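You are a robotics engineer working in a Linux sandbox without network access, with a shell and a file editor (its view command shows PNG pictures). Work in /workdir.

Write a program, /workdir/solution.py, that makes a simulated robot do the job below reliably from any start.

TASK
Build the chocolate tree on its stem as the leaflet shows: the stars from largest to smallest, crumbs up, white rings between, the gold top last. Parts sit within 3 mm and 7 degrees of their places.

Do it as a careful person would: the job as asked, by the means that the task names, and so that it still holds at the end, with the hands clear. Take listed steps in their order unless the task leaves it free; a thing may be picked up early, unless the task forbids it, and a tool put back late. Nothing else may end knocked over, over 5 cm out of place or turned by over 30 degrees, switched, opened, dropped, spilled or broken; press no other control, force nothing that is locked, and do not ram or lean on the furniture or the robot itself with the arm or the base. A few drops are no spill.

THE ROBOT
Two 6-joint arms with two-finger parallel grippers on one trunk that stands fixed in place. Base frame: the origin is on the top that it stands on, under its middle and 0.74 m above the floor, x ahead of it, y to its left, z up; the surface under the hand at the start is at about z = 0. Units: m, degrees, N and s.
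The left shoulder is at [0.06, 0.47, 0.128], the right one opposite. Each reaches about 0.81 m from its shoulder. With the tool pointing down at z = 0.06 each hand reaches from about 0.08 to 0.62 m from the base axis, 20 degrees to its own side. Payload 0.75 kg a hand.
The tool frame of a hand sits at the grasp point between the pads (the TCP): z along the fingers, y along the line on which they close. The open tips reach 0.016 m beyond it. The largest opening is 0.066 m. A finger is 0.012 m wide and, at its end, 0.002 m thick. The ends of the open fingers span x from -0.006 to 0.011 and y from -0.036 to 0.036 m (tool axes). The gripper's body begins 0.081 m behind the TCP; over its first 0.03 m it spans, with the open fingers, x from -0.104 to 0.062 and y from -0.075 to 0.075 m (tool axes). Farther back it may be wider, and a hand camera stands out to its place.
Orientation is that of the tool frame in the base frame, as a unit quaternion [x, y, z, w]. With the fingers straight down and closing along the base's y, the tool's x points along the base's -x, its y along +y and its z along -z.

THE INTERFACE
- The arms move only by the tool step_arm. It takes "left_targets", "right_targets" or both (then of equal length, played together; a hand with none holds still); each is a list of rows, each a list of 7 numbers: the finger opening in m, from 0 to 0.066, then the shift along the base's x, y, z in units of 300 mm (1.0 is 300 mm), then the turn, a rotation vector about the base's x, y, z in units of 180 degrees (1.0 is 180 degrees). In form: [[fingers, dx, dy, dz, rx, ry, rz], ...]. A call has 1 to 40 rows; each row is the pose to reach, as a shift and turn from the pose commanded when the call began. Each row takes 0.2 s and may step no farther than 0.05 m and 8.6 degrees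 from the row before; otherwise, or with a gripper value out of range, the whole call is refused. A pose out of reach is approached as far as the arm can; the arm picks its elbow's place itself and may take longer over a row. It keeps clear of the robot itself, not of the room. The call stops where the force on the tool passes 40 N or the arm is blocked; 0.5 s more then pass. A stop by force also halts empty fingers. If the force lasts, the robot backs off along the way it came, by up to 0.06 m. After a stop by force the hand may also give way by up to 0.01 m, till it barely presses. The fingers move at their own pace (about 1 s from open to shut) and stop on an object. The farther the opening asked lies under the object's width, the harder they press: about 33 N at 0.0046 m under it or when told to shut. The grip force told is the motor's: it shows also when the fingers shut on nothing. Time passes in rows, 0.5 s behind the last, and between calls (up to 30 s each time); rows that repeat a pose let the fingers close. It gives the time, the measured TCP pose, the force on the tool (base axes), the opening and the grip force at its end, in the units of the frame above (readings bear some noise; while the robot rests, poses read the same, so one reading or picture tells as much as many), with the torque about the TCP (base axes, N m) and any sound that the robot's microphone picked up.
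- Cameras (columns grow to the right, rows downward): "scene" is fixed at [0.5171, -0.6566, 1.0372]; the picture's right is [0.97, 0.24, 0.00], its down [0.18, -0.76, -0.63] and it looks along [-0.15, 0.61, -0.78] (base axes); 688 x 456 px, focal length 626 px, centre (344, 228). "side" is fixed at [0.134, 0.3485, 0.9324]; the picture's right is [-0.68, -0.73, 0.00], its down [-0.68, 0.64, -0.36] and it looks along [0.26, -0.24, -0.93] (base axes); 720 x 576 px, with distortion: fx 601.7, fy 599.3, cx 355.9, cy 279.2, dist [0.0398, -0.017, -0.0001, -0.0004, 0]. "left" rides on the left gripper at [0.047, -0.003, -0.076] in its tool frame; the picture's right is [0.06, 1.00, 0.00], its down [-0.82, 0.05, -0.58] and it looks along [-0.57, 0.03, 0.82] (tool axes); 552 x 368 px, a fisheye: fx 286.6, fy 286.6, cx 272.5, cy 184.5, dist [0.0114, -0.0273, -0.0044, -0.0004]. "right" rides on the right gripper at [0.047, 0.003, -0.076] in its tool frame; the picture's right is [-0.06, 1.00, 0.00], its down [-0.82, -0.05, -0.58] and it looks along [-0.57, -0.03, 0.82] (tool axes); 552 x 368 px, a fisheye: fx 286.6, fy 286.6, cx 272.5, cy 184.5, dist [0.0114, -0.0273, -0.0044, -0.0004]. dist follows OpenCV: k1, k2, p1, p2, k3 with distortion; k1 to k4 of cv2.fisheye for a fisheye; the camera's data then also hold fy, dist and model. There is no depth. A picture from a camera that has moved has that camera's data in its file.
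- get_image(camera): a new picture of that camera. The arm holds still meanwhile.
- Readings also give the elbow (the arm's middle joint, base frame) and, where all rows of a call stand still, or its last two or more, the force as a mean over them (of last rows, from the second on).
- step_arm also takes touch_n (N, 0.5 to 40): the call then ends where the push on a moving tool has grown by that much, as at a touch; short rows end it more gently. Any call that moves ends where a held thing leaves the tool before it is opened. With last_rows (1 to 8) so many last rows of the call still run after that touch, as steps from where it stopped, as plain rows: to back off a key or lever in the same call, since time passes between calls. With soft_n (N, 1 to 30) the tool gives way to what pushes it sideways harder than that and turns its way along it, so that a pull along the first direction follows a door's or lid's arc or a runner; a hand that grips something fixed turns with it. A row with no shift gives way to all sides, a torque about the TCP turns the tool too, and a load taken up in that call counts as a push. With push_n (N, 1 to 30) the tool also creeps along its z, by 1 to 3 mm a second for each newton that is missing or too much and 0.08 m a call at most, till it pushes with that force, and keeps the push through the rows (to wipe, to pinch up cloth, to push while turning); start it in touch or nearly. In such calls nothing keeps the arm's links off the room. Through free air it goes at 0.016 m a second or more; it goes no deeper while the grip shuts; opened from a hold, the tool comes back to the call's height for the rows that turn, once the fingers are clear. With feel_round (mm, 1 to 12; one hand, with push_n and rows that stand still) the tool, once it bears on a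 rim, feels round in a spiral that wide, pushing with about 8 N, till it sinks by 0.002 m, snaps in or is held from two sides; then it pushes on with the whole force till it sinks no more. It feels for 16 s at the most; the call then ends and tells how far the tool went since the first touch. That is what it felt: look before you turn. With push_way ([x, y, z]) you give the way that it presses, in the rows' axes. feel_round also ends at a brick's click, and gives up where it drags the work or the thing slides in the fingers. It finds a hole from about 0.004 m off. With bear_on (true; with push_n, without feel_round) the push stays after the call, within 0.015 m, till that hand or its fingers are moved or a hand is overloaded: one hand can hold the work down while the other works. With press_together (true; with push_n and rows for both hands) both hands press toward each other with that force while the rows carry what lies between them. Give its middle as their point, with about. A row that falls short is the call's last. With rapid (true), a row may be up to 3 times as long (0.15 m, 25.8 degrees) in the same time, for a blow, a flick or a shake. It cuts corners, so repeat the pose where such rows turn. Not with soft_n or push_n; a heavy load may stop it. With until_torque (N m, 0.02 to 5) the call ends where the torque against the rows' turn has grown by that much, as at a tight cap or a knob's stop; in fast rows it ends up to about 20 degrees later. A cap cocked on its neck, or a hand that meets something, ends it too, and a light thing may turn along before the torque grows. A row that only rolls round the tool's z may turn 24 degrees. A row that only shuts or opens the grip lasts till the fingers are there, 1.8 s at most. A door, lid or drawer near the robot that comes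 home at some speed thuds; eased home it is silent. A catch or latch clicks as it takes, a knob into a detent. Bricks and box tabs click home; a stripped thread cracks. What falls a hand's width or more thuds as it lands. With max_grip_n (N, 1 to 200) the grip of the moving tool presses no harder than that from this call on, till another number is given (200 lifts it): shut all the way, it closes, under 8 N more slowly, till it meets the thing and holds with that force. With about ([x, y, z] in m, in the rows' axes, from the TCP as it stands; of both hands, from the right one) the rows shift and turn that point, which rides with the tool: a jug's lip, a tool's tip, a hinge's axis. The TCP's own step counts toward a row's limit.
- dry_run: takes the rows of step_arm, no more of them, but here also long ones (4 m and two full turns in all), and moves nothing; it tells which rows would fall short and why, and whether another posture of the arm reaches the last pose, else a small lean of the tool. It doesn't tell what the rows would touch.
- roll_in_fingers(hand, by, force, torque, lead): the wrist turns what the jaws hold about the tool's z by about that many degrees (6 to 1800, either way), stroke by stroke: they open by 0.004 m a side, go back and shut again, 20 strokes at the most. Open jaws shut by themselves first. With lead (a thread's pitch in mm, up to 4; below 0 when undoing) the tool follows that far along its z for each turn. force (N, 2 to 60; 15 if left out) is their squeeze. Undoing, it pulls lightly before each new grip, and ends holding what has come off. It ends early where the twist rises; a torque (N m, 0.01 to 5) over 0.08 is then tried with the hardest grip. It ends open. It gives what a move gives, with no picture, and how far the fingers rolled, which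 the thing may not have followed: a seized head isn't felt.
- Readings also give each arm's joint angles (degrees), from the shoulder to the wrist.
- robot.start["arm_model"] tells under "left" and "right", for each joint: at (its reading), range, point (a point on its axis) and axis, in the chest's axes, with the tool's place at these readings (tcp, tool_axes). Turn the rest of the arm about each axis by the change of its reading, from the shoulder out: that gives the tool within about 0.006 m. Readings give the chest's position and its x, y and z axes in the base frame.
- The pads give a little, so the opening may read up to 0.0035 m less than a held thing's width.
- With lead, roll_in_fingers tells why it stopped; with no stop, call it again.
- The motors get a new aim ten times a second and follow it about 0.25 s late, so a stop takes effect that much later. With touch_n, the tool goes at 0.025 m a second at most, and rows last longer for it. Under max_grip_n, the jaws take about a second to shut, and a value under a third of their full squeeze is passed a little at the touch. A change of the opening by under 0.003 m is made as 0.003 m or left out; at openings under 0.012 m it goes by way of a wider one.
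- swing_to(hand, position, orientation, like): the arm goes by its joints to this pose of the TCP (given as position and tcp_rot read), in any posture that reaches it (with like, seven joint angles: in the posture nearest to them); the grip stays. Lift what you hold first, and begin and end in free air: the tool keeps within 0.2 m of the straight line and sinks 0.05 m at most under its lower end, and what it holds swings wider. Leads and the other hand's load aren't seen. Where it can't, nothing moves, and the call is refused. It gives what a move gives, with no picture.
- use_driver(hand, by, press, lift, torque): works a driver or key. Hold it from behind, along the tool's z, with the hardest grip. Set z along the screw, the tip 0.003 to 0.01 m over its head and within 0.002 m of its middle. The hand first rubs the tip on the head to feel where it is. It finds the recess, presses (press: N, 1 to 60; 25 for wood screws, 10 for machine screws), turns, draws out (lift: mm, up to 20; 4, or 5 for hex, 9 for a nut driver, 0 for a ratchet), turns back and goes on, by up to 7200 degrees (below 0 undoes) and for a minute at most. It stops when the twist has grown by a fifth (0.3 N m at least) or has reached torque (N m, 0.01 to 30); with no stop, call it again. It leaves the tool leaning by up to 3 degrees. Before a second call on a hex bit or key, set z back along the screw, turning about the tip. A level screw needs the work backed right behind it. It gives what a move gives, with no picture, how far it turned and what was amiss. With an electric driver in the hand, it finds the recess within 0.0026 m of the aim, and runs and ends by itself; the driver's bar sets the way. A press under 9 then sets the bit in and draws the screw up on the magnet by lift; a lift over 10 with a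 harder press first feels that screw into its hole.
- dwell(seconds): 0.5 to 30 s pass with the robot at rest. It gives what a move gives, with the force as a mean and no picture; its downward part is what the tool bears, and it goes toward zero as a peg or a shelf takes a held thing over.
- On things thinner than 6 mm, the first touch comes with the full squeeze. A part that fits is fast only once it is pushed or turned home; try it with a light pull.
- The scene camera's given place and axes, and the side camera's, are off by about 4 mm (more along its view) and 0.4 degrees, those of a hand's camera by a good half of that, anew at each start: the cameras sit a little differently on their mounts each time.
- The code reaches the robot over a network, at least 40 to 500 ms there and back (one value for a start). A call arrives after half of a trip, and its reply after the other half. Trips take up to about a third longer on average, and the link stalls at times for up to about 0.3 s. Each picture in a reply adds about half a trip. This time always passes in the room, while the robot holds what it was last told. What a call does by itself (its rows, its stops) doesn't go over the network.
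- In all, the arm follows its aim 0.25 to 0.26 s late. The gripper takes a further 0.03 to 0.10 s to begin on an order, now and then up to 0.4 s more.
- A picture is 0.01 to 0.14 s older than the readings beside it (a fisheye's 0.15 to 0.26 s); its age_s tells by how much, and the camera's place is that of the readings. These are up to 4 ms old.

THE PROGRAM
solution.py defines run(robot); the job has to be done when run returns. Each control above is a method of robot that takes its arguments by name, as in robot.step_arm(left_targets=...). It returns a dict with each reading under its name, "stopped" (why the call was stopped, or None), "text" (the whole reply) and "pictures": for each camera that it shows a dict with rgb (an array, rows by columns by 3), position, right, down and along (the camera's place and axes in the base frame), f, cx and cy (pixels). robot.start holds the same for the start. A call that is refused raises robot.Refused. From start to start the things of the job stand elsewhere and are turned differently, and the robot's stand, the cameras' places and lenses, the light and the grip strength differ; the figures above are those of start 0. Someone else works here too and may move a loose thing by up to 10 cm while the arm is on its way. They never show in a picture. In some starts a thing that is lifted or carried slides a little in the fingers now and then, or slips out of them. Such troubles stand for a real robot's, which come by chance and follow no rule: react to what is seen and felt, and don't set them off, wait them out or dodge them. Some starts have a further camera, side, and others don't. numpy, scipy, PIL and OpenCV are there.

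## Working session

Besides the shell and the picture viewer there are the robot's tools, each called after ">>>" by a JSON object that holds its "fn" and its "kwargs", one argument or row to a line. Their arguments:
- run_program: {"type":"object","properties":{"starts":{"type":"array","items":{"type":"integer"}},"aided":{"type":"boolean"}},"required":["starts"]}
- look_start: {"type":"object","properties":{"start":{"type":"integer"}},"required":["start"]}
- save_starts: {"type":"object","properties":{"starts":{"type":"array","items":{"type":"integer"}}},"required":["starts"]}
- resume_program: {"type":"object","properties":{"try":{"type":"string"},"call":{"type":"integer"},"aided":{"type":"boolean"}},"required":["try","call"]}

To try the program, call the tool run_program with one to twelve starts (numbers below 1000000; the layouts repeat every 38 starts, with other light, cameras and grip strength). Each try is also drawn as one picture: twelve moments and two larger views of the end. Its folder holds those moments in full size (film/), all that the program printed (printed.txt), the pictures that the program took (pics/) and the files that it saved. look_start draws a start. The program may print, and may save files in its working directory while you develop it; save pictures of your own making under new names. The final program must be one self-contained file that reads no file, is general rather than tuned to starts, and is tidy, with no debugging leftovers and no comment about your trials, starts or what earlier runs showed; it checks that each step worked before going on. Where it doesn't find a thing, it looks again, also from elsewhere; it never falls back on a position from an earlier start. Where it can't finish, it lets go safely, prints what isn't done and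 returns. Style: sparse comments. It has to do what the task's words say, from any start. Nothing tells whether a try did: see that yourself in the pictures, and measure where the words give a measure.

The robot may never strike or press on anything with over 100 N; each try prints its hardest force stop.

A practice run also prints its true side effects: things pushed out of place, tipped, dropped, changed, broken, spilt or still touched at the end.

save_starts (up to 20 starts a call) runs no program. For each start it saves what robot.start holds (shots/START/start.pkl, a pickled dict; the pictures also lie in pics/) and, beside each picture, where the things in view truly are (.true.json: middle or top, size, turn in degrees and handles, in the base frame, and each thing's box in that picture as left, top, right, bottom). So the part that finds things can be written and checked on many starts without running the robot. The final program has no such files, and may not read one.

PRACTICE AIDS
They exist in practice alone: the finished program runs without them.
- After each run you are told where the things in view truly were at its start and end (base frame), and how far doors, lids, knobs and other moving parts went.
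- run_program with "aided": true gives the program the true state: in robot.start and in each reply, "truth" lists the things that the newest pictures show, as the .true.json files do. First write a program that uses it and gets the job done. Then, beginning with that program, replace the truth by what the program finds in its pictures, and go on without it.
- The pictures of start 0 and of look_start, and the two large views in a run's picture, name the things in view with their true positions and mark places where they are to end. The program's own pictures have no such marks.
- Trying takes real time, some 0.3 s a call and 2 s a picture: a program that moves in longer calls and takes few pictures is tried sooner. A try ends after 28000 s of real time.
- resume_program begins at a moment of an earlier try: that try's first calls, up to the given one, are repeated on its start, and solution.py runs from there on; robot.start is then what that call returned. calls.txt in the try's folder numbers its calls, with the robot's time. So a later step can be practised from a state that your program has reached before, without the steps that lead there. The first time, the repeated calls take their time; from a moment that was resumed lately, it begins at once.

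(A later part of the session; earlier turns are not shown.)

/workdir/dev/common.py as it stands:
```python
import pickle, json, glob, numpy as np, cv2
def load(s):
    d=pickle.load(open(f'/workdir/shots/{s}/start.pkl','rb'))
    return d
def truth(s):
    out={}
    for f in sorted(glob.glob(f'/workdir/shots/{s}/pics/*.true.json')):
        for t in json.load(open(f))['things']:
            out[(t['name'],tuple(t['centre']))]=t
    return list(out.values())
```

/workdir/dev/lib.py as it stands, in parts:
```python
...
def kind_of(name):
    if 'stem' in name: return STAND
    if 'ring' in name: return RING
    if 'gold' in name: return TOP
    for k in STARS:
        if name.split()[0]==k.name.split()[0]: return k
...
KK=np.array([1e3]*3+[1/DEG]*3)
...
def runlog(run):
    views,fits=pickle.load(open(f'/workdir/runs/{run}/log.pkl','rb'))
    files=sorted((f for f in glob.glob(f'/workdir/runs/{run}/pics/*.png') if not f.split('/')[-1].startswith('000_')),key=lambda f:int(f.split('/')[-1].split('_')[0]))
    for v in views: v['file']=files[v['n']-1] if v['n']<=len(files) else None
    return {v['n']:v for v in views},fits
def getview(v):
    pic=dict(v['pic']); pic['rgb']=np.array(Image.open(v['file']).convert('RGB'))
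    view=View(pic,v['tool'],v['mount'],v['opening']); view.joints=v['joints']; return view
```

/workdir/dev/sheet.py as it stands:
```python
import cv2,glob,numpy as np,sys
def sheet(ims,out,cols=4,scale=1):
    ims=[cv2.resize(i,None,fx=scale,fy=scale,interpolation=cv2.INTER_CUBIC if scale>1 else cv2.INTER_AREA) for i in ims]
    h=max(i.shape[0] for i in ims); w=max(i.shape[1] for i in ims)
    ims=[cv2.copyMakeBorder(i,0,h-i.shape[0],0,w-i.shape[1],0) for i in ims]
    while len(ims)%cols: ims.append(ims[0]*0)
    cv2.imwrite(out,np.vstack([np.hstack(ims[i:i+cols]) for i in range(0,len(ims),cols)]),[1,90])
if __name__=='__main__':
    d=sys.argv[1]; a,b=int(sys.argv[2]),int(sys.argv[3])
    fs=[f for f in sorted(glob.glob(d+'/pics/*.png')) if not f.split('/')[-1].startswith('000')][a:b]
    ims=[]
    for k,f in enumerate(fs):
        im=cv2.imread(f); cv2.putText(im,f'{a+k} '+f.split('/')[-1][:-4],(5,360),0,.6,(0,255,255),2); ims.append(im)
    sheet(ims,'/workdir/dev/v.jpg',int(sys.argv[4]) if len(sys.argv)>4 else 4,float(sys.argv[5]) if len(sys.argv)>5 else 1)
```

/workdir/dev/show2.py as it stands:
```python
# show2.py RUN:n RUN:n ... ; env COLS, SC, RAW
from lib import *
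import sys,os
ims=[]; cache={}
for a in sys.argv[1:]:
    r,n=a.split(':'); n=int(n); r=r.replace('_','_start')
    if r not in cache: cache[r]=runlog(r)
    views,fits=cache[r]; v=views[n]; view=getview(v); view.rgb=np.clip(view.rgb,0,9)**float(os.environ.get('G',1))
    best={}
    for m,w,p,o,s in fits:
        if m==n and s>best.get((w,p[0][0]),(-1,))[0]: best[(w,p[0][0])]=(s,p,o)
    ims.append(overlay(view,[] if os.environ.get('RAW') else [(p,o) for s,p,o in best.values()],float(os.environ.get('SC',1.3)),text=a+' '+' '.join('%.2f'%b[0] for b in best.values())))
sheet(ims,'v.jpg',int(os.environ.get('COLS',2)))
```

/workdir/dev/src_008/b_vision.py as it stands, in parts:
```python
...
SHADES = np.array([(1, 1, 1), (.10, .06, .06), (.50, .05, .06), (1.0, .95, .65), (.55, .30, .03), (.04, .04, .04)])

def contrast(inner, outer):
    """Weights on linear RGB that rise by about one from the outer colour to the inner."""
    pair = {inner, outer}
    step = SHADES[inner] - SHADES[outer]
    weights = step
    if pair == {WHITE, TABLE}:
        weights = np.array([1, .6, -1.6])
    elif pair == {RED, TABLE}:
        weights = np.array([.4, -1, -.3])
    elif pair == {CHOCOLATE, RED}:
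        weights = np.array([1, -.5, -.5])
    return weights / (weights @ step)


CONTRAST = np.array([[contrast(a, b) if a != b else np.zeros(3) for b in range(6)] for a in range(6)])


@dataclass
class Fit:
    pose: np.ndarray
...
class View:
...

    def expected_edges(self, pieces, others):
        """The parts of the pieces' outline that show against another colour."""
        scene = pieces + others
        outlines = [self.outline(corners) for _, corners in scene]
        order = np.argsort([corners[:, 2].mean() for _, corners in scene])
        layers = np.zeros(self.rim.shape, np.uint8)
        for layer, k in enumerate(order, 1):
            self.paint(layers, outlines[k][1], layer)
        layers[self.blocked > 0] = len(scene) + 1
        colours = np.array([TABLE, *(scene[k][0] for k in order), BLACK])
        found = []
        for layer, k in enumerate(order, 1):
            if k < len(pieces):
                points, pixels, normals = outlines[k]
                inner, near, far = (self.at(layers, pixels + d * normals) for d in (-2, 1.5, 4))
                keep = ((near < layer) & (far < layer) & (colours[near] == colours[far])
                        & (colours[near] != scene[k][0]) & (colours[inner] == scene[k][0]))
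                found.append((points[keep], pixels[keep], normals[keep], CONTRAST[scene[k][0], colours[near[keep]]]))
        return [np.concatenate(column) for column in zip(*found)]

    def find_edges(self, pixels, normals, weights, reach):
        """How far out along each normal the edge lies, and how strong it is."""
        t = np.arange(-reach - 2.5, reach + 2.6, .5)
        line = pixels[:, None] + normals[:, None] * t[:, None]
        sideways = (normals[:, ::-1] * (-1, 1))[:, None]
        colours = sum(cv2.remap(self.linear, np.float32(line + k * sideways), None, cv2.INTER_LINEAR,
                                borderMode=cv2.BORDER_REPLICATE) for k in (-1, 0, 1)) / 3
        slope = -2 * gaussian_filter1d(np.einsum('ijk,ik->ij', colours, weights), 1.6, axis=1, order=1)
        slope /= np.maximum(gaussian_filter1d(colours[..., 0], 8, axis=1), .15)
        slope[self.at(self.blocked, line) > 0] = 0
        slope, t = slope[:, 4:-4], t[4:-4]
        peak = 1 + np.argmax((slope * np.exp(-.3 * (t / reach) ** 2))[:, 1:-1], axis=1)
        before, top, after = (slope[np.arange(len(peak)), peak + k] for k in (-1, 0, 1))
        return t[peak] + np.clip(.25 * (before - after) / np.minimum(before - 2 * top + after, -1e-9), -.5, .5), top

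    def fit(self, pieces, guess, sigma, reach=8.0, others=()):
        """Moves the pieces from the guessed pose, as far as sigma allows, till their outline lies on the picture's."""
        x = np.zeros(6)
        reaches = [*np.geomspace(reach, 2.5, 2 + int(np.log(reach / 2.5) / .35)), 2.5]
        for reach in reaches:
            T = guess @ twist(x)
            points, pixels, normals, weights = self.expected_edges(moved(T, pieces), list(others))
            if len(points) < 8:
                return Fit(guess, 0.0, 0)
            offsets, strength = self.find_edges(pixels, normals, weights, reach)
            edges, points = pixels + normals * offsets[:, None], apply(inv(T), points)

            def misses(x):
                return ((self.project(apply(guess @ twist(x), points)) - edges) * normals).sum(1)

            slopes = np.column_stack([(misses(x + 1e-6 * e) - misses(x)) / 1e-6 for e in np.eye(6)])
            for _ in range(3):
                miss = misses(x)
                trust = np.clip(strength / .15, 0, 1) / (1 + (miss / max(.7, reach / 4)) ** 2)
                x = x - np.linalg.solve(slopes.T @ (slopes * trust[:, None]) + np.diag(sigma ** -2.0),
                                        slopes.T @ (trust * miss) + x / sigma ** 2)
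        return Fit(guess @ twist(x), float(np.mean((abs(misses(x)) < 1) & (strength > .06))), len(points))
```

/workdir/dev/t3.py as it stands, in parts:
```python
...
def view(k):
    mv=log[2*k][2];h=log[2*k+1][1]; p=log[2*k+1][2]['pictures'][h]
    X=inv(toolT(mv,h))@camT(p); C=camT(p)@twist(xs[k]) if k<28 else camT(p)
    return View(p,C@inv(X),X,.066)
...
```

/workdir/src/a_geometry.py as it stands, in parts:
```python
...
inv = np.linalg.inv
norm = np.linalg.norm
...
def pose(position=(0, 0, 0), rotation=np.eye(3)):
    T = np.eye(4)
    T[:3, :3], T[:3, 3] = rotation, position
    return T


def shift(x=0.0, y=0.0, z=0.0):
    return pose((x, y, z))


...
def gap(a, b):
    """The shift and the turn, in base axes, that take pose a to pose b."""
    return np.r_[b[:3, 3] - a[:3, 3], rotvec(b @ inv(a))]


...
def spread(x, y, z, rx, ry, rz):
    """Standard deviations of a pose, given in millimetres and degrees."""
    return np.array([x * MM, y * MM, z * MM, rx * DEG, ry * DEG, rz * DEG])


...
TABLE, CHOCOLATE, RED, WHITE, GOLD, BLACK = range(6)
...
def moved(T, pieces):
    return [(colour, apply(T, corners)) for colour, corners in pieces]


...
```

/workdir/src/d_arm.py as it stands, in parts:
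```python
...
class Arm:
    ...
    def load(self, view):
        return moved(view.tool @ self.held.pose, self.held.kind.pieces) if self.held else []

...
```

```bash
cd /workdir; tail -n 4 runs/010_start5/log.txt | cut -c1-1500; cat > dev/q7.py <<'E'
import pickle,numpy as np
np.set_printoptions(suppress=True,linewidth=200,precision=2,floatmode='fixed',sign=' ')
R=[pickle.load(open(f'/workdir/runs/010_start{s}/exp.pkl','rb')) for s in (5,8)]
for i in range(len(R[0][1])):
    q0,rec=R[0]; t,qc,q=rec[i]; q1,rec1=R[1]
    print('%.1f'%t,'%.1f %.1f'%tuple(np.degrees(qc-q0)[[1,2]]),np.degrees(q-qc),np.degrees(rec1[i][2]-rec1[i][1]))
E
python3 dev/q7.py
```

```text
    6 TRUTH chocolate tree stem [340.  46.  73.] -89.0 0
   10 joints [56.2 23.3 59.6  0.5 90.6  1.3]
   89 {'stopped': None, 'text': "left hand would fall short: row 4 (row 4: the arm would meet the robot's body; short by 0.046 m and 0.0 degrees; no clear posture reaches the last pose from here; it does with the tool turned by [1.0, 30.0, 2.0] degrees about the base axes)", 'left hand would fall short': "row 4 (row 4: the arm would meet the robot's body; short by 0.046 m and 0.0 degrees; no clear posture reaches the last pose from here; it does with the tool turned by [1.0, 30.0, 2.0] degrees about the base axes)", 'truth': [{'name': 'chocolate tree stem', 'centre': [0.34, 0.046, 0.073], 'size': [0.13, 0.13, 0.146], 'yaw': -89.0, 'tilt': 0, 'foot_top_z': [0.0, 0.146]}, {'name': 'largest chocolate star', 'centre': [0.25, 0.2, 0.006], 'size': [0.116, 0.1, 0.011], 'yaw': -87.0, 'tilt': 0, 'foot_top_z': [0.0, 0.011]}, {'name': 'white chocolate ring', 'centre': [0.494, 0.045, 0.006], 'size': [0.028, 0.028, 0.012], 'yaw': -100.0, 'tilt': 0, 'foot_top_z': [0.0, 0.012]}, {'name': 'large chocolate star', 'centre': [0.184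, -0.073, 0.006], 'size': [0.1, 0.087, 0.011], 'yaw': -84.0, 'tilt': 0, 'foot_top_z': [0.0, 0.011]}, {'name': 'white chocolate ring', 'centre': [0.334, -0.102, 0.006], 'size': [0.028, 0.028, 0.012], 'yaw': -120.0, 'tilt': 0, 'foot_top_z': [0.0, 0.012]}, {'name': 'medium chocolate star', 'centre': [0.167, 0.354, 0.006], 'size': [0.084, 0.073, 0.011], 'yaw': -34.0, 'tilt': 0, 'foot_top_z': [0.0, 0.011]}, {'name': 'white chocolate ring', 'centre': [0.357, 0.208, 0.006], 
   89 {'stopped': None, 'text': 'every row is in reach', 'every row is in reach': '', 'truth': [{'name': 'chocolate tree stem', 'centre': [0.34, 0.046, 0.073], 'size': [0.13, 0.13, 0.146], 'yaw': -89.0, 'tilt': 0, 'foot_top_z': [0.0, 0.146]}, {'name': 'largest chocolate star', 'centre': [0.25, 0.2, 0.006], 'size': [0.116, 0.1, 0.011], 'yaw': -87.0, 'tilt': 0, 'foot_top_z': [0.0, 0.011]}, {'name': 'white chocolate ring', 'centre': [0.494, 0.045, 0.006], 'size': [0.028, 0.028, 0.012], 'yaw': -100.0, 'tilt': 0, 'foot_top_z': [0.0, 0.012]}, {'name': 'large chocolate star', 'centre': [0.184, -0.073, 0.006], 'size': [0.1, 0.087, 0.011], 'yaw': -84.0, 'tilt': 0, 'foot_top_z': [0.0, 0.011]}, {'name': 'white chocolate ring', 'centre': [0.334, -0.102, 0.006], 'size': [0.028, 0.028, 0.012], 'yaw': -120.0, 'tilt': 0, 'foot_top_z': [0.0, 0.012]}, {'name': 'medium chocolate star', 'centre': [0.167, 0.354, 0.006], 'size': [0.084, 0.073, 0.011], 'yaw': -34.0, 'tilt': 0, 'foot_top_z': [0.0, 0.011]}, {'name': 'white chocolate ring', 'centre': [0.357, 0.208, 0.006], 'size': [0.028, 0.028, 0.012], 'yaw': 144.0, 'tilt': 0, 'foot_top_z': [0.0, 0.012]}, {'name': 'small chocolate star', 'centre': [0.281, -0.227, 0.006], 'size': [0.068, 0.059, 0.011], 'yaw': -49.0, 'tilt': 0, 'foot_top_z': [0.0, 0.011]}, {'name': 'white chocolate ring',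 'centre': [0.469, -0.056, 0.006], 'size': [0.028, 0.028, 0.012], 'yaw': -63.0, 'tilt': 0, 'foot_top_z': [0.0, 0.012]}, {'name': 'smallest chocolate star', 'centre': [
11.2 0.0 0.0 [ 0.00 -0.03  0.03  0.01  0.01 -0.10] [ 0.00 -0.03  0.03 -0.00  0.00  0.00]
12.1 0.0 0.0 [ 0.01 -0.04  0.02  0.00  0.02 -0.09] [ 0.04 -0.13  0.17 -0.06 -0.15  0.03]
12.9 0.0 0.0 [ 0.00 -0.06  0.03  0.01  0.03 -0.10] [ 0.04 -0.16  0.21 -0.06 -0.14  0.04]
13.8 0.0 0.0 [ 0.01 -0.09  0.06  0.00  0.03 -0.09] [ 0.04 -0.16  0.18 -0.06 -0.12  0.04]
14.9 0.0 0.0 [ 0.01 -0.08  0.04  0.00  0.05 -0.09] [ 0.05 -0.17  0.15 -0.06 -0.09  0.05]
16.0 -0.5 0.0 [ 0.33  0.35  0.07 -0.06  0.22  0.08] [ 0.14  0.10  0.20  0.15 -0.03  0.01]
17.0 -1.0 0.0 [ 0.29  0.04  0.36  0.03 -0.09  0.11] [ 0.14 -0.09  0.22  0.19 -0.28 -0.03]
18.1 -1.5 0.0 [ 0.30  0.23  0.19 -0.00  0.01 -0.02] [ 0.35  0.09  0.20  0.04  0.00 -0.07]
19.1 -2.0 0.0 [ 0.30  0.33  0.22 -0.03  0.03 -0.11] [ 0.26 -0.03  0.22 -0.01 -0.29  0.06]
20.2 -2.5 0.0 [ 0.39  0.21  0.35 -0.08 -0.12  0.04] [ 0.24  0.17  0.30  0.09  0.03 -0.09]
21.3 -3.0 0.0 [ 0.29  0.31  0.16 -0.09  0.09  0.01] [ 0.18  0.17  0.35  0.02  0.00  0.06]
22.4 -3.5 0.0 [ 0.17  0.55  0.18  0.08  0.02 -0.09] [ 0.39  0.33  0.19 -0.01  0.12 -0.02]
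23.4 -4.0 0.0 [ 0.27  0.80 -0.44  0.22  0.29 -0.06] [ 0.35  0.23  0.13 -0.16  0.11 -0.01]
24.5 -4.0 0.0 [ 0.30  0.63 -0.44  0.16  0.11 -0.04] [ 0.32  0.13  0.23 -0.11 -0.05 -0.04]
25.6 -4.0 0.0 [ 0.30  0.64 -0.49  0.16  0.16 -0.04] [ 0.34  0.11  0.22 -0.11 -0.02 -0.02]
26.6 -4.0 0.0 [ 0.27  0.50 -0.31  0.22 -0.04 -0.06] [ 0.35  0.01  0.32 -0.17 -0.13 -0.01]
27.7 -3.5 0.0 [-0.11  0.05 -0.44  0.16 -0.32 -0.09] [-0.02 -0.43  0.17 -0.03 -0.49 -0.02]
28.7 -3.0 0.0 [ 0.03 -0.49 -0.20  0.24 -0.46 -0.07] [ 0.15 -1.02  0.38 -0.09 -0.34 -0.08]
29.8 -2.5 0.0 [-0.06 -0.86 -0.43  0.33 -0.28  0.14] [ 0.11 -1.49  0.32 -0.05 -0.60  0.03]
30.9 -2.0 0.0 [-0.04 -0.87 -0.40  0.27  0.38 -0.01] [-0.02 -1.48  0.33 -0.06 -0.34 -0.01]
31.9 -1.5 0.0 [-0.03 -1.21 -0.32  0.22 -0.10  0.09] [ 0.14 -1.59  0.35 -0.06 -0.63  0.02]
33.0 -1.0 0.0 [-0.12 -1.03 -0.29  0.35  0.19 -0.16] [ 0.02 -1.48  0.43 -0.08 -0.54  0.20]
34.0 -0.5 0.0 [ 0.07 -1.14 -0.14  0.28 -0.36  0.15] [ 0.09 -1.36  0.29  0.04 -0.30  0.05]
35.1 0.0 0.0 [-0.04 -1.10 -0.01  0.36 -0.14  0.09] [ 0.14 -1.65  0.40  0.01 -0.61  0.09]
36.1 0.0 0.0 [-0.04 -1.10  0.01  0.36 -0.16  0.09] [ 0.15 -1.65  0.44  0.01 -0.64  0.10]
37.2 0.0 0.0 [-0.04 -1.10  0.01  0.36 -0.16  0.09] [ 0.17 -1.52  0.24 -0.04 -0.42  0.12]
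38.4 0.0 0.0 [-0.03 -1.09  0.01  0.36 -0.17  0.10] [ 0.19 -1.52  0.28 -0.04 -0.46  0.14]
39.5 0.0 0.0 [-0.03 -1.09  0.03  0.36 -0.19  0.10] [ 0.17 -1.55  0.37 -0.04 -0.52  0.11]
40.5 0.0 -0.5 [ 0.05 -0.96  0.26  0.42  0.08  0.24] [ 0.14 -1.59  0.78  0.40 -0.34  0.07]
41.6 0.0 -1.0 [ 0.10 -0.96  0.03  0.32  0.11  0.07] [ 0.12 -1.43  0.58  0.48 -0.18 -0.15]
42.7 0.0 -1.5 [ 0.05 -0.81 -0.16  0.37  0.26  0.23] [ 0.12 -1.42  0.91  0.38 -0.47 -0.11]
43.8 0.0 -2.0 [ 0.09 -0.96  0.09  0.38  0.15  0.30] [ 0.08 -1.42  0.61  0.61 -0.27 -0.20]
44.8 0.0 -2.5 [ 0.08 -0.82  0.18  0.43 -0.09 -0.17] [ 0.10 -1.37  0.74  0.11 -0.20 -0.09]
45.9 0.0 -3.0 [ 0.09 -0.99  0.09  0.56  0.10 -0.29] [ 0.07 -1.18  0.17  0.53 -0.05 -0.05]
46.9 0.0 -3.5 [ 0.09 -0.87  0.28  0.60 -0.14  0.11] [ 0.10 -1.09  0.00  0.24  0.16 -0.03]
48.0 0.0 -4.0 [ 0.12 -0.83 -0.22  0.27  0.36  0.10] [ 0.08 -1.08  0.13  0.43  0.05 -0.01]
49.0 0.0 -4.0 [ 0.11 -0.81 -0.23  0.28  0.34 -0.06] [ 0.07 -1.14  0.25  0.26 -0.05  0.06]
50.1 0.0 -4.0 [ 0.09 -0.95  0.01  0.34  0.09 -0.07] [ 0.06 -1.13  0.22  0.27 -0.04  0.05]
51.2 0.0 -4.0 [ 0.09 -0.93 -0.02  0.34  0.10 -0.06] [ 0.07 -1.11  0.19  0.27 -0.03  0.06]
52.3 0.0 -3.5 [ 0.11 -0.81 -0.71  0.19  0.12 -0.45] [ 0.08 -1.11  0.25 -0.16 -0.37 -0.14]
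53.3 0.0 -3.0 [ 0.10 -0.80 -0.38  0.19 -0.09 -0.22] [ 0.07 -1.07 -0.04  0.25 -0.31 -0.39]
54.4 0.0 -2.5 [ 0.10 -0.86 -0.50  0.01 -0.20 -0.26] [ 0.04 -1.14  0.03  0.01 -0.45 -0.21]
55.5 0.0 -2.0 [ 0.14 -0.84 -0.16 -0.03 -0.28  0.01] [ 0.11 -1.15  0.10 -0.12 -0.19 -0.13]
56.5 0.0 -1.5 [ 0.11 -0.77 -0.74 -0.19  0.18 -0.08] [ 0.07 -0.98 -0.25  0.09 -0.11 -0.35]
57.6 0.0 -1.0 [ 0.09 -0.75 -0.45  0.28  0.01 -0.20] [ 0.15 -1.17  0.43 -0.20 -0.58 -0.18]
58.7 0.0 -0.5 [ 0.10 -0.71 -0.56  0.10  0.05  0.01] [ 0.14 -1.04 -0.03 -0.01 -0.37 -0.12]
59.7 0.0 0.0 [ 0.06 -0.80 -0.39 -0.10 -0.19 -0.10] [ 0.13 -1.08  0.09 -0.26 -0.44 -0.19]
60.8 0.0 0.0 [ 0.09 -0.69 -0.55 -0.15  0.01 -0.07] [ 0.14 -1.16  0.23 -0.26 -0.50 -0.19]
61.9 0.0 0.0 [ 0.09 -0.73 -0.44 -0.15 -0.05 -0.07] [ 0.17 -1.03  0.04 -0.31 -0.27 -0.10]
63.0 0.0 0.0 [ 0.10 -0.68 -0.53 -0.15 -0.01 -0.06] [ 0.17 -1.04  0.06 -0.31 -0.29 -0.11]
64.5 -2.0 -2.0 [ 0.15  0.94 -0.62  0.41  0.43 -0.07] [ 0.10  0.14  0.66  0.45 -0.47 -0.00]
66.0 0.0 0.0 [-0.16 -0.99 -0.26  0.02  0.08 -0.05] [ 0.01 -1.63  0.15 -0.01 -0.21 -0.14]
66.8 0.0 0.0 [-0.15 -1.01 -0.19  0.02  0.03 -0.04] [ 0.06 -1.52  0.06 -0.06 -0.07 -0.10]
67.7 0.0 0.0 [-0.15 -1.02 -0.17  0.02  0.01 -0.04] [ 0.02 -1.60  0.24  0.05 -0.23 -0.12]
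68.6 0.0 0.0 [-0.14 -1.04 -0.12  0.02 -0.02 -0.03] [ 0.02 -1.60  0.29  0.05 -0.28 -0.12]
69.4 0.0 0.0 [-0.12 -1.01 -0.06  0.01 -0.11 -0.02] [ 0.01 -1.56  0.24  0.05 -0.27 -0.14]
70.9 -2.0 -2.0 [ 0.16  0.65 -0.11  0.41  0.20 -0.06] [ 0.29  0.28  0.47  0.16 -0.41  0.31]
72.4 0.0 0.0 [ 0.14 -1.22 -0.55 -0.13  0.12  0.09] [ 0.04 -1.43 -0.32 -0.10  0.12 -0.27]
73.2 0.0 0.0 [ 0.17 -1.11 -0.65 -0.18  0.28  0.11] [ 0.05 -1.51  0.03 -0.00 -0.22 -0.25]
74.2 0.0 0.0 [ 0.21 -1.17 -0.54 -0.19  0.22  0.15] [ 0.03 -1.43 -0.07  0.06 -0.10 -0.27]
75.0 0.0 0.0 [ 0.21 -1.18 -0.47 -0.19  0.16  0.15] [ 0.03 -1.44  0.01  0.06 -0.16 -0.27]
75.9 0.0 0.0 [ 0.21 -1.19 -0.42 -0.19  0.12  0.15] [ 0.04 -1.42 -0.02  0.06 -0.15 -0.26]
77.3 -4.0 -4.0 [ 0.43  1.10 -1.07  0.48  0.51 -0.04] [-0.04  0.57 -0.28  0.53 -0.01 -0.21]
78.8 0.0 0.0 [ 0.37 -0.95 -1.20 -0.22  0.41  0.31] [ 0.08 -1.73  0.13 -0.02 -0.09 -0.06]
79.7 0.0 0.0 [ 0.37 -0.97 -1.10 -0.22  0.33  0.31] [ 0.09 -1.79  0.29  0.08 -0.25  0.05]
80.6 0.0 0.0 [ 0.38 -0.85 -1.02 -0.01  0.28  0.34] [ 0.12 -1.62  0.05  0.03 -0.02  0.08]
81.5 0.0 0.0 [ 0.39 -0.84 -0.93  0.15  0.22  0.35] [ 0.13 -1.65  0.15  0.02 -0.09  0.09]
82.3 0.0 0.0 [ 0.43 -0.80 -0.96  0.04  0.26  0.39] [ 0.15 -1.71  0.30  0.02 -0.19  0.10]
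83.8 -4.0 -4.0 [ 0.19  0.80 -0.64  0.55  0.48 -0.10] [ 0.10  0.43  0.11  0.51 -0.26 -0.07]
85.2 0.0 0.0 [-0.00 -1.69  0.21 -0.20 -0.10 -0.17] [ 0.04 -1.75  0.39 -0.11 -0.53 -0.27]
86.1 0.0 0.0 [-0.03 -1.63  0.19 -0.15 -0.05 -0.09] [ 0.08 -1.79  0.52 -0.12 -0.63 -0.23]
87.0 0.0 0.0 [-0.04 -1.68  0.33 -0.14 -0.13 -0.20] [ 0.08 -1.80  0.60 -0.12 -0.70 -0.23]
88.0 0.0 0.0 [-0.07 -1.60  0.26 -0.09 -0.04 -0.22] [ 0.10 -1.67  0.42 -0.16 -0.49 -0.22]
88.8 0.0 0.0 [-0.07 -1.61  0.31 -0.09 -0.08 -0.22] [ 0.08 -1.63  0.47 -0.16 -0.59 -0.24]
```

```bash
cd /workdir/dev; cat > slides.py <<'E'
from lib import *
import sys
np.set_printoptions(precision=1)
for r in sys.argv[1:]:
    views,fits=runlog(r); first=None; out=[]
    for n,v in views.items():
        if not v['held']: first=None; continue
        if first is None: first=n; continue
        a,b=views[n-1]['held'][1],v['held'][1]
        g=gap(a,b)*KK
        tl=[(t['tilt']) for t in (v['truth'] or []) if kind_of(t['name']) and kind_of(t['name']).name==v['held'][0] and norm(np.array(t['centre'])-(v['tool']@b)[:3,3])<.035]
        if abs(g[:3]).max()>1.3 or abs(g[3:]).max()>2 or (tl and tl[0]>3): print(r,n-1,'k',n-1-first,v['held'][0],g,tl)
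E
python3 slides.py 009_start{2,3,4,5,6,7,8,9}; grep -h 'TRUTH' ../runs/009_start*/log.txt | awk '$(NF-2) ~ /^6\.\]/' | cut -c1-80
```

```text
009_start4 27 k 0 largest star [-1.4 -0.3 -1.1  0.1 -1.5 -0.2] [1]
009_start4 30 k 3 largest star [-0.8  0.2 -1.2  0.1 -1.  -0.3] [4]
009_start4 31 k 4 largest star [-1.   0.1 -2.2  0.1 -4.5 -0.2] [1]
009_start5 48 k 7 white ring [-0.  0. -0. -0.  0. -0.] [4]
009_start5 50 k 9 white ring [0. 0. 0. 0. 0. 0.] [4]
009_start5 51 k 10 white ring [0. 0. 0. 0. 0. 0.] [4]
009_start5 237 k 4 gold top [-1.4  0.1  0.9 -0.  -1.7  0.4] [3]
009_start7 84 k 3 medium star [-1.2  0.2 -0.6  0.  -4.1 -0.3] [1]
009_start7 94 k 0 white ring [-0.3 -1.3  0.1  0.1 -0.6 -0.2] [1]
009_start9 45 k 0 white ring [-0.2  1.8 -0.5 -0.  -0.   0.7] [1]
009_start9 120 k 7 white ring [ 0. -0. -0.  0. -0. -0.] [4]
009_start9 121 k 8 white ring [ 0.2  0.1  0.  -0.   0.  -0. ] [5]
009_start9 122 k 9 white ring [-0.   0.   0.1  0.  -0.  -0. ] [4, 0]
  553 TRUTH small chocolate star [ 101. -312.    6.] -65.0 0
  555 TRUTH small chocolate star [  55. -271.    6.] -61.0 0
  529 TRUTH white chocolate ring [ 395. -123.    6.] -97.0 0
  211 TRUTH largest chocolate star [252. 202.   6.] -88.0 0
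  210 TRUTH largest chocolate star [183. 137.   6.] -92.0 0
```

```bash
cd /workdir/dev; cat > reg.py <<'E'
# regression of the fitter on logged fits
from lib import *
import sys,collections,os
rng=np.random.default_rng(0)
runs=[os.path.basename(p) for a in sys.argv[1:] for p in sorted(glob.glob('/workdir/runs/'+a))]
st=collections.defaultdict(list)
for r in runs:
    views,fits=runlog(r); best={}
    for n,w,p,o,s in fits:
        if s>best.get((n,w,p[0][0]),(-1,))[0]: best[(n,w,p[0][0])]=(s,p,o)
    cur=None
    for (n,w,c),(s,p,o) in best.items():
        if s<.4 or (w in('see_tree','see_held') and n%3): continue
        if cur!=n: view=getview(views[n]); cur=n
        mid=shift(*p[0][1].mean(0)); pieces=moved(inv(mid),p)
        sig,reach={'see_part':(spread(4,4,3,.3,.3,4 if c!=3 else .01),12),'see_held':(spread(1,1,1,.3,.3,.5),8),'see_tree':(spread(3,3,2,.2,.2,1),8),'inspect':(spread(4,4,3,.3,.3,2),8)}[w]
        fs=[view.fit(pieces,shift(*rng.normal(0,.001 if w!='see_held' else .0005,3))@mid,sig,reach,o) for _ in range(3)]
        P=np.array([f.pose[:3,3] for f in fs])
        st[(w,c)].append((min(f.score for f in fs),norm(np.ptp(P,axis=0))*1e3,(P.mean(0)-mid[:3,3])[2]*1e3,r[-2:],n))
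for k in sorted(st):
    a=np.array([x[:3] for x in st[k]])
    print(k,len(a),'score',np.percentile(a[:,0],(2,10,50)).round(2),'spread',np.percentile(a[:,1],(50,90,98)).round(2),'dz',np.percentile(a[:,2],(2,50,98)).round(1),[(x[3],x[4],round(x[0],2)) for x in sorted(st[k])[:3]])
E
time python3 reg.py '009_start[3589]' > o0.txt & 
cp -r ../src /tmp/src_new; cat > /tmp/patch1.py <<'E'
p='/workdir/src/b_vision.py'; s=open(p).read()
s=s.replace('''    """Weights on linear RGB that rise by about one from the outer colour to the inner."""
    pair = {inner, outer}
    step = SHADES[inner] - SHADES[outer]
    weights = step
    if pair == {WHITE, TABLE}:
        weights = np.array([1, .6, -1.6])
    elif pair == {RED, TABLE}:
        weights = np.array([.4, -1, -.3])
    elif pair == {CHOCOLATE, RED}:
        weights = np.array([1, -.5, -.5])
    return weights / (weights @ step)


CONTRAST = np.array([[contrast(a, b) if a != b else np.zeros(3) for b in range(6)] for a in range(6)])
''','''    """Weights on linear RGB and on yellowness that rise by about one from the outer colour to the inner."""
    pair = {inner, outer}
    step = np.r_[SHADES[inner] - SHADES[outer], yellowness(SHADES[inner]) - yellowness(SHADES[outer])]
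    weights = step * (1, 1, 1, 0)
    if pair in ({WHITE, TABLE}, {GOLD, TABLE}):
        weights = np.array([0, 0, 0, 1])
    elif pair == {RED, TABLE}:
        weights = np.array([.4, -1, -.3, 0])
    elif pair == {CHOCOLATE, RED}:
        weights = np.array([1, -.5, -.5, 0])
    return weights / (weights @ step)


CONTRAST = np.array([[contrast(a, b) if a != b else np.zeros(4) for b in range(6)] for a in range(6)])
''')
s=s.replace('''def contrast(inner''','''def yellowness(rgb):
    return rgb @ (1, .6, -1.6) / (rgb[..., 0] + .03)


def contrast(inner''')
s=s.replace('''        slope = -2 * gaussian_filter1d(np.einsum('ijk,ik->ij', colours, weights), 1.6, axis=1, order=1)
        slope /= np.maximum(gaussian_filter1d(colours[..., 0], 8, axis=1), .15)
''','''
        def fall(values):
            sharp, soft = (gaussian_filter1d(values, blur, axis=1, order=1, mode='nearest') for blur in (1.6, SOFT))
            return -GAIN * (sharp - KS * soft)

        brightness = np.maximum(gaussian_filter1d(colours[..., 0], 8, axis=1), .15)
        slope = fall(np.einsum('ijk,ik->ij', colours, weights[:, :3])) / brightness
        slope += fall(yellowness(colours) * weights[:, 3:])
''')
s=s.replace("@dataclass\nclass Fit","import os\nSOFT,KS,GAIN=map(float,os.environ.get('EP','6 1 3').split())\n\n@dataclass\nclass Fit")
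open(p,'w').write(s)
E
sleep 5; python3 /tmp/patch1.py; EP='6 1 3' python3 reg.py '009_start[3589]' > o1.txt; wait; cat o0.txt; echo; cat o1.txt
```

```text
('inspect', 1) 19 score [0.85 0.9  0.94] spread [0.4  0.73 0.89] dz [-0.6  0.1  0.6] [('t3', 138, 0.84), ('t3', 87, 0.87), ('t5', 36, 0.91)]
('inspect', 2) 37 score [0.76 0.84 0.94] spread [0.04 0.07 0.09] dz [-0.1 -0.   0. ] [('t3', 103, 0.72), ('t3', 74, 0.77), ('t3', 138, 0.8)]
('inspect', 3) 15 score [0.93 0.94 1.  ] spread [0.5  1.27 1.78] dz [1.  1.7 3.2] [('t9', 57, 0.93), ('t5', 77, 0.94), ('t8', 101, 0.94)]
('inspect', 4) 3 score [0.88 0.89 0.94] spread [0.42 0.44 0.44] dz [0.4 0.4 0.5] [('t8', 187, 0.88), ('t9', 186, 0.94), ('t5', 243, 0.96)]
('see_held', 1) 54 score [0.82 0.88 0.97] spread [0.22 0.77 1.05] dz [-0.5 -0.1  0.2] [('t3', 30, 0.78), ('t5', 153, 0.82), ('t5', 87, 0.82)]
('see_held', 3) 57 score [0.89 0.95 0.99] spread [0.1  0.18 0.22] dz [-0.3 -0.   0.2] [('t9', 84, 0.88), ('t9', 147, 0.89), ('t9', 48, 0.9)]
('see_held', 4) 9 score [0.74 0.74 0.78] spread [0.15 0.24 0.27] dz [-0.2  0.   0.2] [('t9', 183, 0.74), ('t9', 180, 0.74), ('t5', 240, 0.75)]
('see_part', 1) 75 score [0.66 0.76 0.86] spread [0.01 0.03 0.46] dz [-0.  -0.   0.4] [('t8', 55, 0.46), ('t8', 54, 0.64), ('t8', 76, 0.68)]
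('see_part', 3) 61 score [0.44 0.89 0.97] spread [0.02 0.06 0.27] dz [-1.1  0.   0. ] [('t3', 140, 0.44), ('t3', 149, 0.44), ('t3', 158, 0.45)]
('see_part', 4) 13 score [0.67 0.69 0.79] spread [0.07 0.15 0.21] dz [-0.   0.   0.1] [('t5', 225, 0.66), ('t5', 224, 0.68), ('t5', 222, 0.72)]
('see_tree', 2) 108 score [0.64 0.71 0.86] spread [0.02 0.06 0.12] dz [-0.   0.   0.1] [('t3', 135, 0.57), ('t3', 102, 0.62), ('t3', 72, 0.64)]

('inspect', 1) 19 score [0.87 0.89 0.94] spread [0.4  0.83 0.98] dz [-0.   0.6  1. ] [('t3', 138, 0.86), ('t3', 87, 0.87), ('t5', 36, 0.9)]
('inspect', 2) 37 score [0.75 0.84 0.93] spread [0.04 0.07 0.09] dz [0.1 0.1 0.2] [('t3', 103, 0.73), ('t3', 74, 0.76), ('t3', 138, 0.78)]
('inspect', 3) 15 score [0.9  0.92 0.97] spread [0.5  1.28 1.74] dz [0.7 1.3 2.6] [('t9', 57, 0.9), ('t8', 101, 0.91), ('t3', 47, 0.94)]
('inspect', 4) 3 score [0.9  0.9  0.94] spread [0.4  0.42 0.42] dz [0.2 0.4 0.5] [('t8', 187, 0.9), ('t9', 186, 0.94), ('t5', 243, 0.97)]
('see_held', 1) 54 score [0.83 0.89 0.97] spread [0.21 0.73 0.99] dz [-0.4  0.   0.4] [('t3', 30, 0.78), ('t5', 87, 0.82), ('t5', 27, 0.87)]
('see_held', 3) 57 score [0.82 0.92 0.98] spread [0.09 0.19 0.25] dz [-0.9 -0.3  0.9] [('t9', 147, 0.79), ('t9', 45, 0.81), ('t5', 195, 0.86)]
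('see_held', 4) 9 score [0.69 0.72 0.75] spread [0.13 0.26 0.27] dz [-0.3 -0.3 -0. ] [('t8', 183, 0.69), ('t5', 240, 0.73), ('t9', 183, 0.74)]
('see_part', 1) 75 score [0.68 0.77 0.85] spread [0.01 0.03 0.9 ] dz [-0.9  0.1  0.1] [('t8', 54, 0.62), ('t8', 55, 0.62), ('t9', 64, 0.73)]
('see_part', 3) 61 score [0.72 0.74 0.85] spread [0.03 0.06 0.09] dz [0.4 2.8 8.4] [('t5', 96, 0.67), ('t5', 95, 0.72), ('t8', 146, 0.72)]
('see_part', 4) 13 score [0.86 0.88 0.94] spread [0.03 0.11 0.16] dz [-0.1  0.2  3.2] [('t5', 224, 0.85), ('t5', 230, 0.88), ('t5', 225, 0.88)]
('see_tree', 2) 108 score [0.64 0.7  0.85] spread [0.03 0.07 0.12] dz [-0.1  0.1  0.2] [('t3', 135, 0.58), ('t3', 102, 0.62), ('t3', 72, 0.64)]
real	0m54.864s
user	0m53.008s
sys	0m0.929s
```

```bash
cd /workdir/dev; python3 - <<'E'
p='/workdir/src/b_vision.py'; s=open(p).read()
s=s.replace("def contrast(inner, outer):","def contrast(inner, outer, fine):")
s=s.replace("""    if pair in ({WHITE, TABLE}, {GOLD, TABLE}):
        weights = np.array([0, 0, 0, 1])
""","""    if pair == {WHITE, TABLE} and fine:
        weights = np.array([1, .6, -1.6, 0])
    elif pair in ({WHITE, TABLE}, {GOLD, TABLE}):
        weights = np.array([0, 0, 0, 1])
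""")
s=s.replace("CONTRAST = np.array([[contrast(a, b) if a != b else np.zeros(4) for b in range(6)] for a in range(6)])",
"""CONTRAST = {fine: np.array([[contrast(a, b, fine) if a != b else np.zeros(4) for b in range(6)] for a in range(6)])
            for fine in (False, True)}""")
s=s.replace("def expected_edges(self, pieces, others):","def expected_edges(self, pieces, others, fine=True):")
s=s.replace("""                found.append((points[keep], pixels[keep], normals[keep], CONTRAST[scene[k][0], colours[near[keep]]]))""",
"""                weights = CONTRAST[fine][scene[k][0], colours[near[keep]]]
                found.append((points[keep], pixels[keep], normals[keep], weights))""")
s=s.replace("self.expected_edges(moved(T, pieces), list(others))","self.expected_edges(moved(T, pieces), list(others), reach < 3)")
open(p,'w').write(s)
E
EP='6 1 3' python3 reg.py '009_start[3589]' > o1.txt & EP='6 0 2' python3 reg.py '009_start[3589]' > o2.txt; wait; cat o1.txt; echo; cat o2.txt
cat > q8.py <<'E'
from lib import *
views,fits=runlog('009_start8')
p=[p for m,w,p,o,s in fits if m==53][0]; mid=shift(*p[0][1].mean(0)); pieces=moved(inv(mid),p)
for n in (53,54,55):
    f=getview(views[n]).fit(pieces,mid,spread(4,4,3,.3,.3,4),12); print(n,gap(mid,f.pose)*KK,f.score)
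E
EP='6 1 3' python3 q8.py;  EP='4 1 4' python3 q8.py; EP='6 0 2' python3 q8.py
```

```text
('inspect', 1) 19 score [0.87 0.89 0.94] spread [0.4  0.83 0.98] dz [-0.   0.6  1. ] [('t3', 138, 0.86), ('t3', 87, 0.87), ('t5', 36, 0.9)]
('inspect', 2) 37 score [0.75 0.84 0.93] spread [0.04 0.07 0.09] dz [0.1 0.1 0.2] [('t3', 103, 0.73), ('t3', 74, 0.76), ('t3', 138, 0.78)]
('inspect', 3) 15 score [0.91 0.94 0.97] spread [0.54 1.31 1.74] dz [0.7 1.3 2.9] [('t9', 57, 0.9), ('t3', 47, 0.94), ('t5', 77, 0.94)]
('inspect', 4) 3 score [0.9  0.9  0.94] spread [0.4  0.42 0.42] dz [0.2 0.4 0.5] [('t8', 187, 0.9), ('t9', 186, 0.94), ('t5', 243, 0.97)]
('see_held', 1) 54 score [0.83 0.89 0.97] spread [0.21 0.73 0.99] dz [-0.4  0.   0.4] [('t3', 30, 0.78), ('t5', 87, 0.82), ('t5', 27, 0.87)]
('see_held', 3) 57 score [0.9  0.94 0.99] spread [0.09 0.18 0.22] dz [-0.4 -0.1  0.1] [('t9', 147, 0.87), ('t9', 84, 0.89), ('t9', 48, 0.92)]
('see_held', 4) 9 score [0.69 0.72 0.75] spread [0.13 0.26 0.27] dz [-0.3 -0.3 -0. ] [('t8', 183, 0.69), ('t5', 240, 0.73), ('t9', 183, 0.74)]
('see_part', 1) 75 score [0.68 0.77 0.85] spread [0.01 0.03 0.9 ] dz [-0.9  0.1  0.1] [('t8', 54, 0.62), ('t8', 55, 0.62), ('t9', 64, 0.73)]
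('see_part', 3) 61 score [0.86 0.88 0.96] spread [0.02 0.05 0.06] dz [-0.3 -0.1  7. ] [('t9', 76, 0.83), ('t3', 62, 0.86), ('t5', 194, 0.86)]
('see_part', 4) 13 score [0.86 0.88 0.94] spread [0.03 0.11 0.16] dz [-0.1  0.2  3.2] [('t5', 224, 0.85), ('t5', 230, 0.88), ('t5', 225, 0.88)]
('see_tree', 2) 108 score [0.64 0.7  0.85] spread [0.03 0.07 0.12] dz [-0.1  0.1  0.2] [('t3', 135, 0.58), ('t3', 102, 0.62), ('t3', 72, 0.64)]

('inspect', 1) 19 score [0.85 0.9  0.94] spread [0.4  0.73 0.89] dz [-0.6  0.1  0.6] [('t3', 138, 0.84), ('t3', 87, 0.87), ('t5', 36, 0.91)]
('inspect', 2) 37 score [0.76 0.84 0.94] spread [0.04 0.07 0.09] dz [-0.1 -0.   0. ] [('t3', 103, 0.72), ('t3', 74, 0.77), ('t3', 138, 0.8)]
('inspect', 3) 15 score [0.93 0.94 1.  ] spread [0.54 1.28 1.78] dz [1.  1.7 3.2] [('t9', 57, 0.93), ('t5', 77, 0.94), ('t8', 101, 0.94)]
('inspect', 4) 3 score [0.91 0.92 0.96] spread [0.37 0.39 0.39] dz [-0.1  0.   0.3] [('t8', 187, 0.91), ('t9', 186, 0.96), ('t5', 243, 0.97)]
('see_held', 1) 54 score [0.82 0.88 0.97] spread [0.22 0.77 1.05] dz [-0.5 -0.1  0.2] [('t3', 30, 0.78), ('t5', 153, 0.82), ('t5', 87, 0.82)]
('see_held', 3) 57 score [0.89 0.95 0.98] spread [0.09 0.17 0.22] dz [-0.3 -0.   0.2] [('t9', 84, 0.88), ('t9', 147, 0.89), ('t9', 48, 0.9)]
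('see_held', 4) 9 score [0.71 0.72 0.74] spread [0.14 0.24 0.27] dz [-0.3 -0.2  0.1] [('t9', 183, 0.71), ('t5', 240, 0.72), ('t8', 183, 0.73)]
('see_part', 1) 75 score [0.66 0.76 0.86] spread [0.01 0.03 0.46] dz [-0.  -0.   0.4] [('t8', 55, 0.46), ('t8', 54, 0.64), ('t8', 76, 0.68)]
('see_part', 3) 61 score [0.88 0.91 0.98] spread [0.02 0.04 0.05] dz [-0.  0.  7.] [('t3', 62, 0.87), ('t8', 146, 0.88), ('t9', 39, 0.89)]
('see_part', 4) 13 score [0.87 0.88 0.94] spread [0.03 0.12 0.17] dz [-0.3  0.1  3.1] [('t5', 224, 0.87), ('t5', 225, 0.88), ('t5', 230, 0.89)]
('see_tree', 2) 108 score [0.64 0.71 0.86] spread [0.02 0.06 0.12] dz [-0.   0.   0.1] [('t3', 135, 0.57), ('t3', 102, 0.62), ('t3', 72, 0.64)]
53 [-0.02 -0.02  0.07  0.02 -0.05 -0.01] 0.8408304498269896
54 [-0.06  0.23  0.13 -0.02 -0.01 -0.24] 0.7770700636942676
55 [-0.4   0.23 -0.01 -0.03 -0.07 -0.14] 0.8148148148148148
53 [-0.04 -0.02  0.08  0.03 -0.06 -0.02] 0.8477508650519031
54 [-0.08  0.26  0.13 -0.   -0.02 -0.25] 0.7735849056603774
55 [-0.42  0.28 -0.03 -0.01 -0.07 -0.14] 0.8074534161490683
53 [-0.    0.04 -0.04  0.03 -0.04 -0.02] 0.8546712802768166
54 [ 0.52 -3.65  2.85 -0.27  0.25  1.45] 0.6358024691358025
55 [-0.38  0.19 -0.03 -0.05 -0.07 -0.15] 0.808641975308642
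```

```bash
cd /workdir; for s in 2 3 4 6 7 8 9; do echo "== $s"; grep -v '#' runs/009_start$s/log.txt | awk '/INSPECT True 1 /{f=1} f' | awk '/INSPECT True 2 /{exit} 1' | grep -E 'PLAN|part in tree' | awk 'NR==1 || ($0 ~ / [56][0-9]\.[0-9]? /)' | cut -c1-110; done; cd dev; G=.6 SC=1.2 python3 show2.py 009_8:49 009_3:46
```

```text
== 2
  232 PLAN call 105 white ring left tilt -6 cost 0.0 [241.6 154.1] False
  268   part in tree [ 51.5  -0.6 174.5   0.2   0.5 179.6] F [ 0.4 -0.3  3.7]
  299   part in tree [  0.2   0.4  56.2   0.1  -0.7 179.7] F [0.1 0.3 3.1]
  300   part in tree [ -0.6  -0.1  53.9  -0.1  -0.1 179.7] F [ 1.7 -6.2 13. ]
  302   part in tree [  -0.7   -0.1   53.7   -0.2    0.2 -179.9] F [ 2.2 -8.3 14.2]
  303   part in tree [  -0.6   -0.1   53.6   -0.2    0.7 -179.8] F [-0.1  2.5 12.2]
  305   part in tree [  -0.4    0.3   53.5    0.2    0.6 -179.8] F [-0.5  4.2 14.6]
== 3
  238 PLAN call 104 white ring left tilt 0 cost 0.5 [325.4 213. ] False
  286   part in tree [   0.4    0.3   56.4    0.2   -0.5 -160. ] F [-0.3 -0.1  4.7]
  287   part in tree [   0.     0.2   53.5    0.2   -0.  -160.4] F [ 2.8 -3.9 14.5]
== 4
  247 PLAN call 110 white ring right tilt -6 cost 0.0 [ 385.4 -194. ] False
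  293   part in tree [  0.    0.3  55.3   0.7   0.5 -19.8] F [1.  1.2 5.8]
  294   part in tree [  0.1  -0.3  54.   -0.1   0.2 -20. ] F [ 2.5  2.7 12.5]
  296   part in tree [  0.3  -0.3  53.9  -0.3  -0.2 -20.1] F [ 2.9  4.1 14. ]
  297   part in tree [  0.4  -0.2  53.8  -0.3  -0.4 -20.1] F [ 2.1  3.  16.1]
  298   part in tree [  0.5  -0.   53.6  -0.2  -0.5 -20.1] F [ 0.8 -0.1 17.6]
== 6
  239 PLAN call 106 white ring left tilt -6 cost 0.0 [410.4 200.2] False
  288   part in tree [  -0.2    0.1   55.7    0.3   -0.1 -159.9] F [ 1.2 -0.1  5.5]
  289   part in tree [  -0.3   -0.1   54.4    0.3    0.3 -159.8] F [ 0.2 -0.4  3.9]
  291   part in tree [  -0.6   -0.3   53.6   -0.1    0.5 -159.7] F [ 1.7 -2.5 14.2]
  292   part in tree [  -0.4   -0.4   53.6   -0.3    0.5 -159.7] F [-1.5  4.7 12.6]
  294   part in tree [   0.1   -0.3   53.5   -0.2    0.1 -159.9] F [-3.6  9.9 13.6]
== 7
  260 PLAN call 102 white ring right tilt -6 cost 0.1 [ 353.4 -292.3] False
  318   part in tree [  0.2  -0.1  55.8   0.1   0.1 -40. ] F [0.4 0.8 3.9]
  320   part in tree [  0.2  -0.2  54.3   0.   -0.1 -40.1] F [ 0.1 -1.4 12.7]
  322   part in tree [  0.2  -0.2  53.4   0.   -0.3 -40.1] F [-0.1 -1.7  9.6]
== 8
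  266 PLAN call 107 white ring left tilt -6 cost 0.0 [292.1 168.3] False
  320   part in tree [   0.     0.1   62.4   -0.2    0.2 -160.2] F [ 1.1 -2.   5.5]
  322   part in tree [  -0.     0.1   59.2   -0.3    0.2 -160.1] F [-1.4  2.3  6. ]
  324   part in tree [  -0.1    0.1   54.1   -0.1    0.3 -160. ] F [ 1.1  0.4 12.8]
  326   part in tree [  -0.     0.2   53.3   -0.2    0.6 -160. ] F [-6.1 10.8  9.5]
== 9
  255 PLAN call 114 white ring right tilt -6 cost 0.5 [ 334.3 -121.9] False
  323   part in tree [ -0.2   0.4  60.2   0.1  -0.1 -60.1] F [ 3.7 12.2 -0.4]
  325   part in tree [  0.4  -0.   56.4  -0.   -0.5 -60.2] F [2.7 8.  6.6]
  326   part in tree [  0.4  -0.1  56.4  -0.1  -0.6 -60. ] F [0.6 2.3 7.9]
  328   part in tree [  0.4  -0.2  56.5  -0.1  -0.6 -59.9] F [-1.3 -2.7  8.8]
  329   part in tree [ -0.1   0.   55.3  -0.1  -0.6 -59.9] F [ 3.2  6.4 12.5]
```

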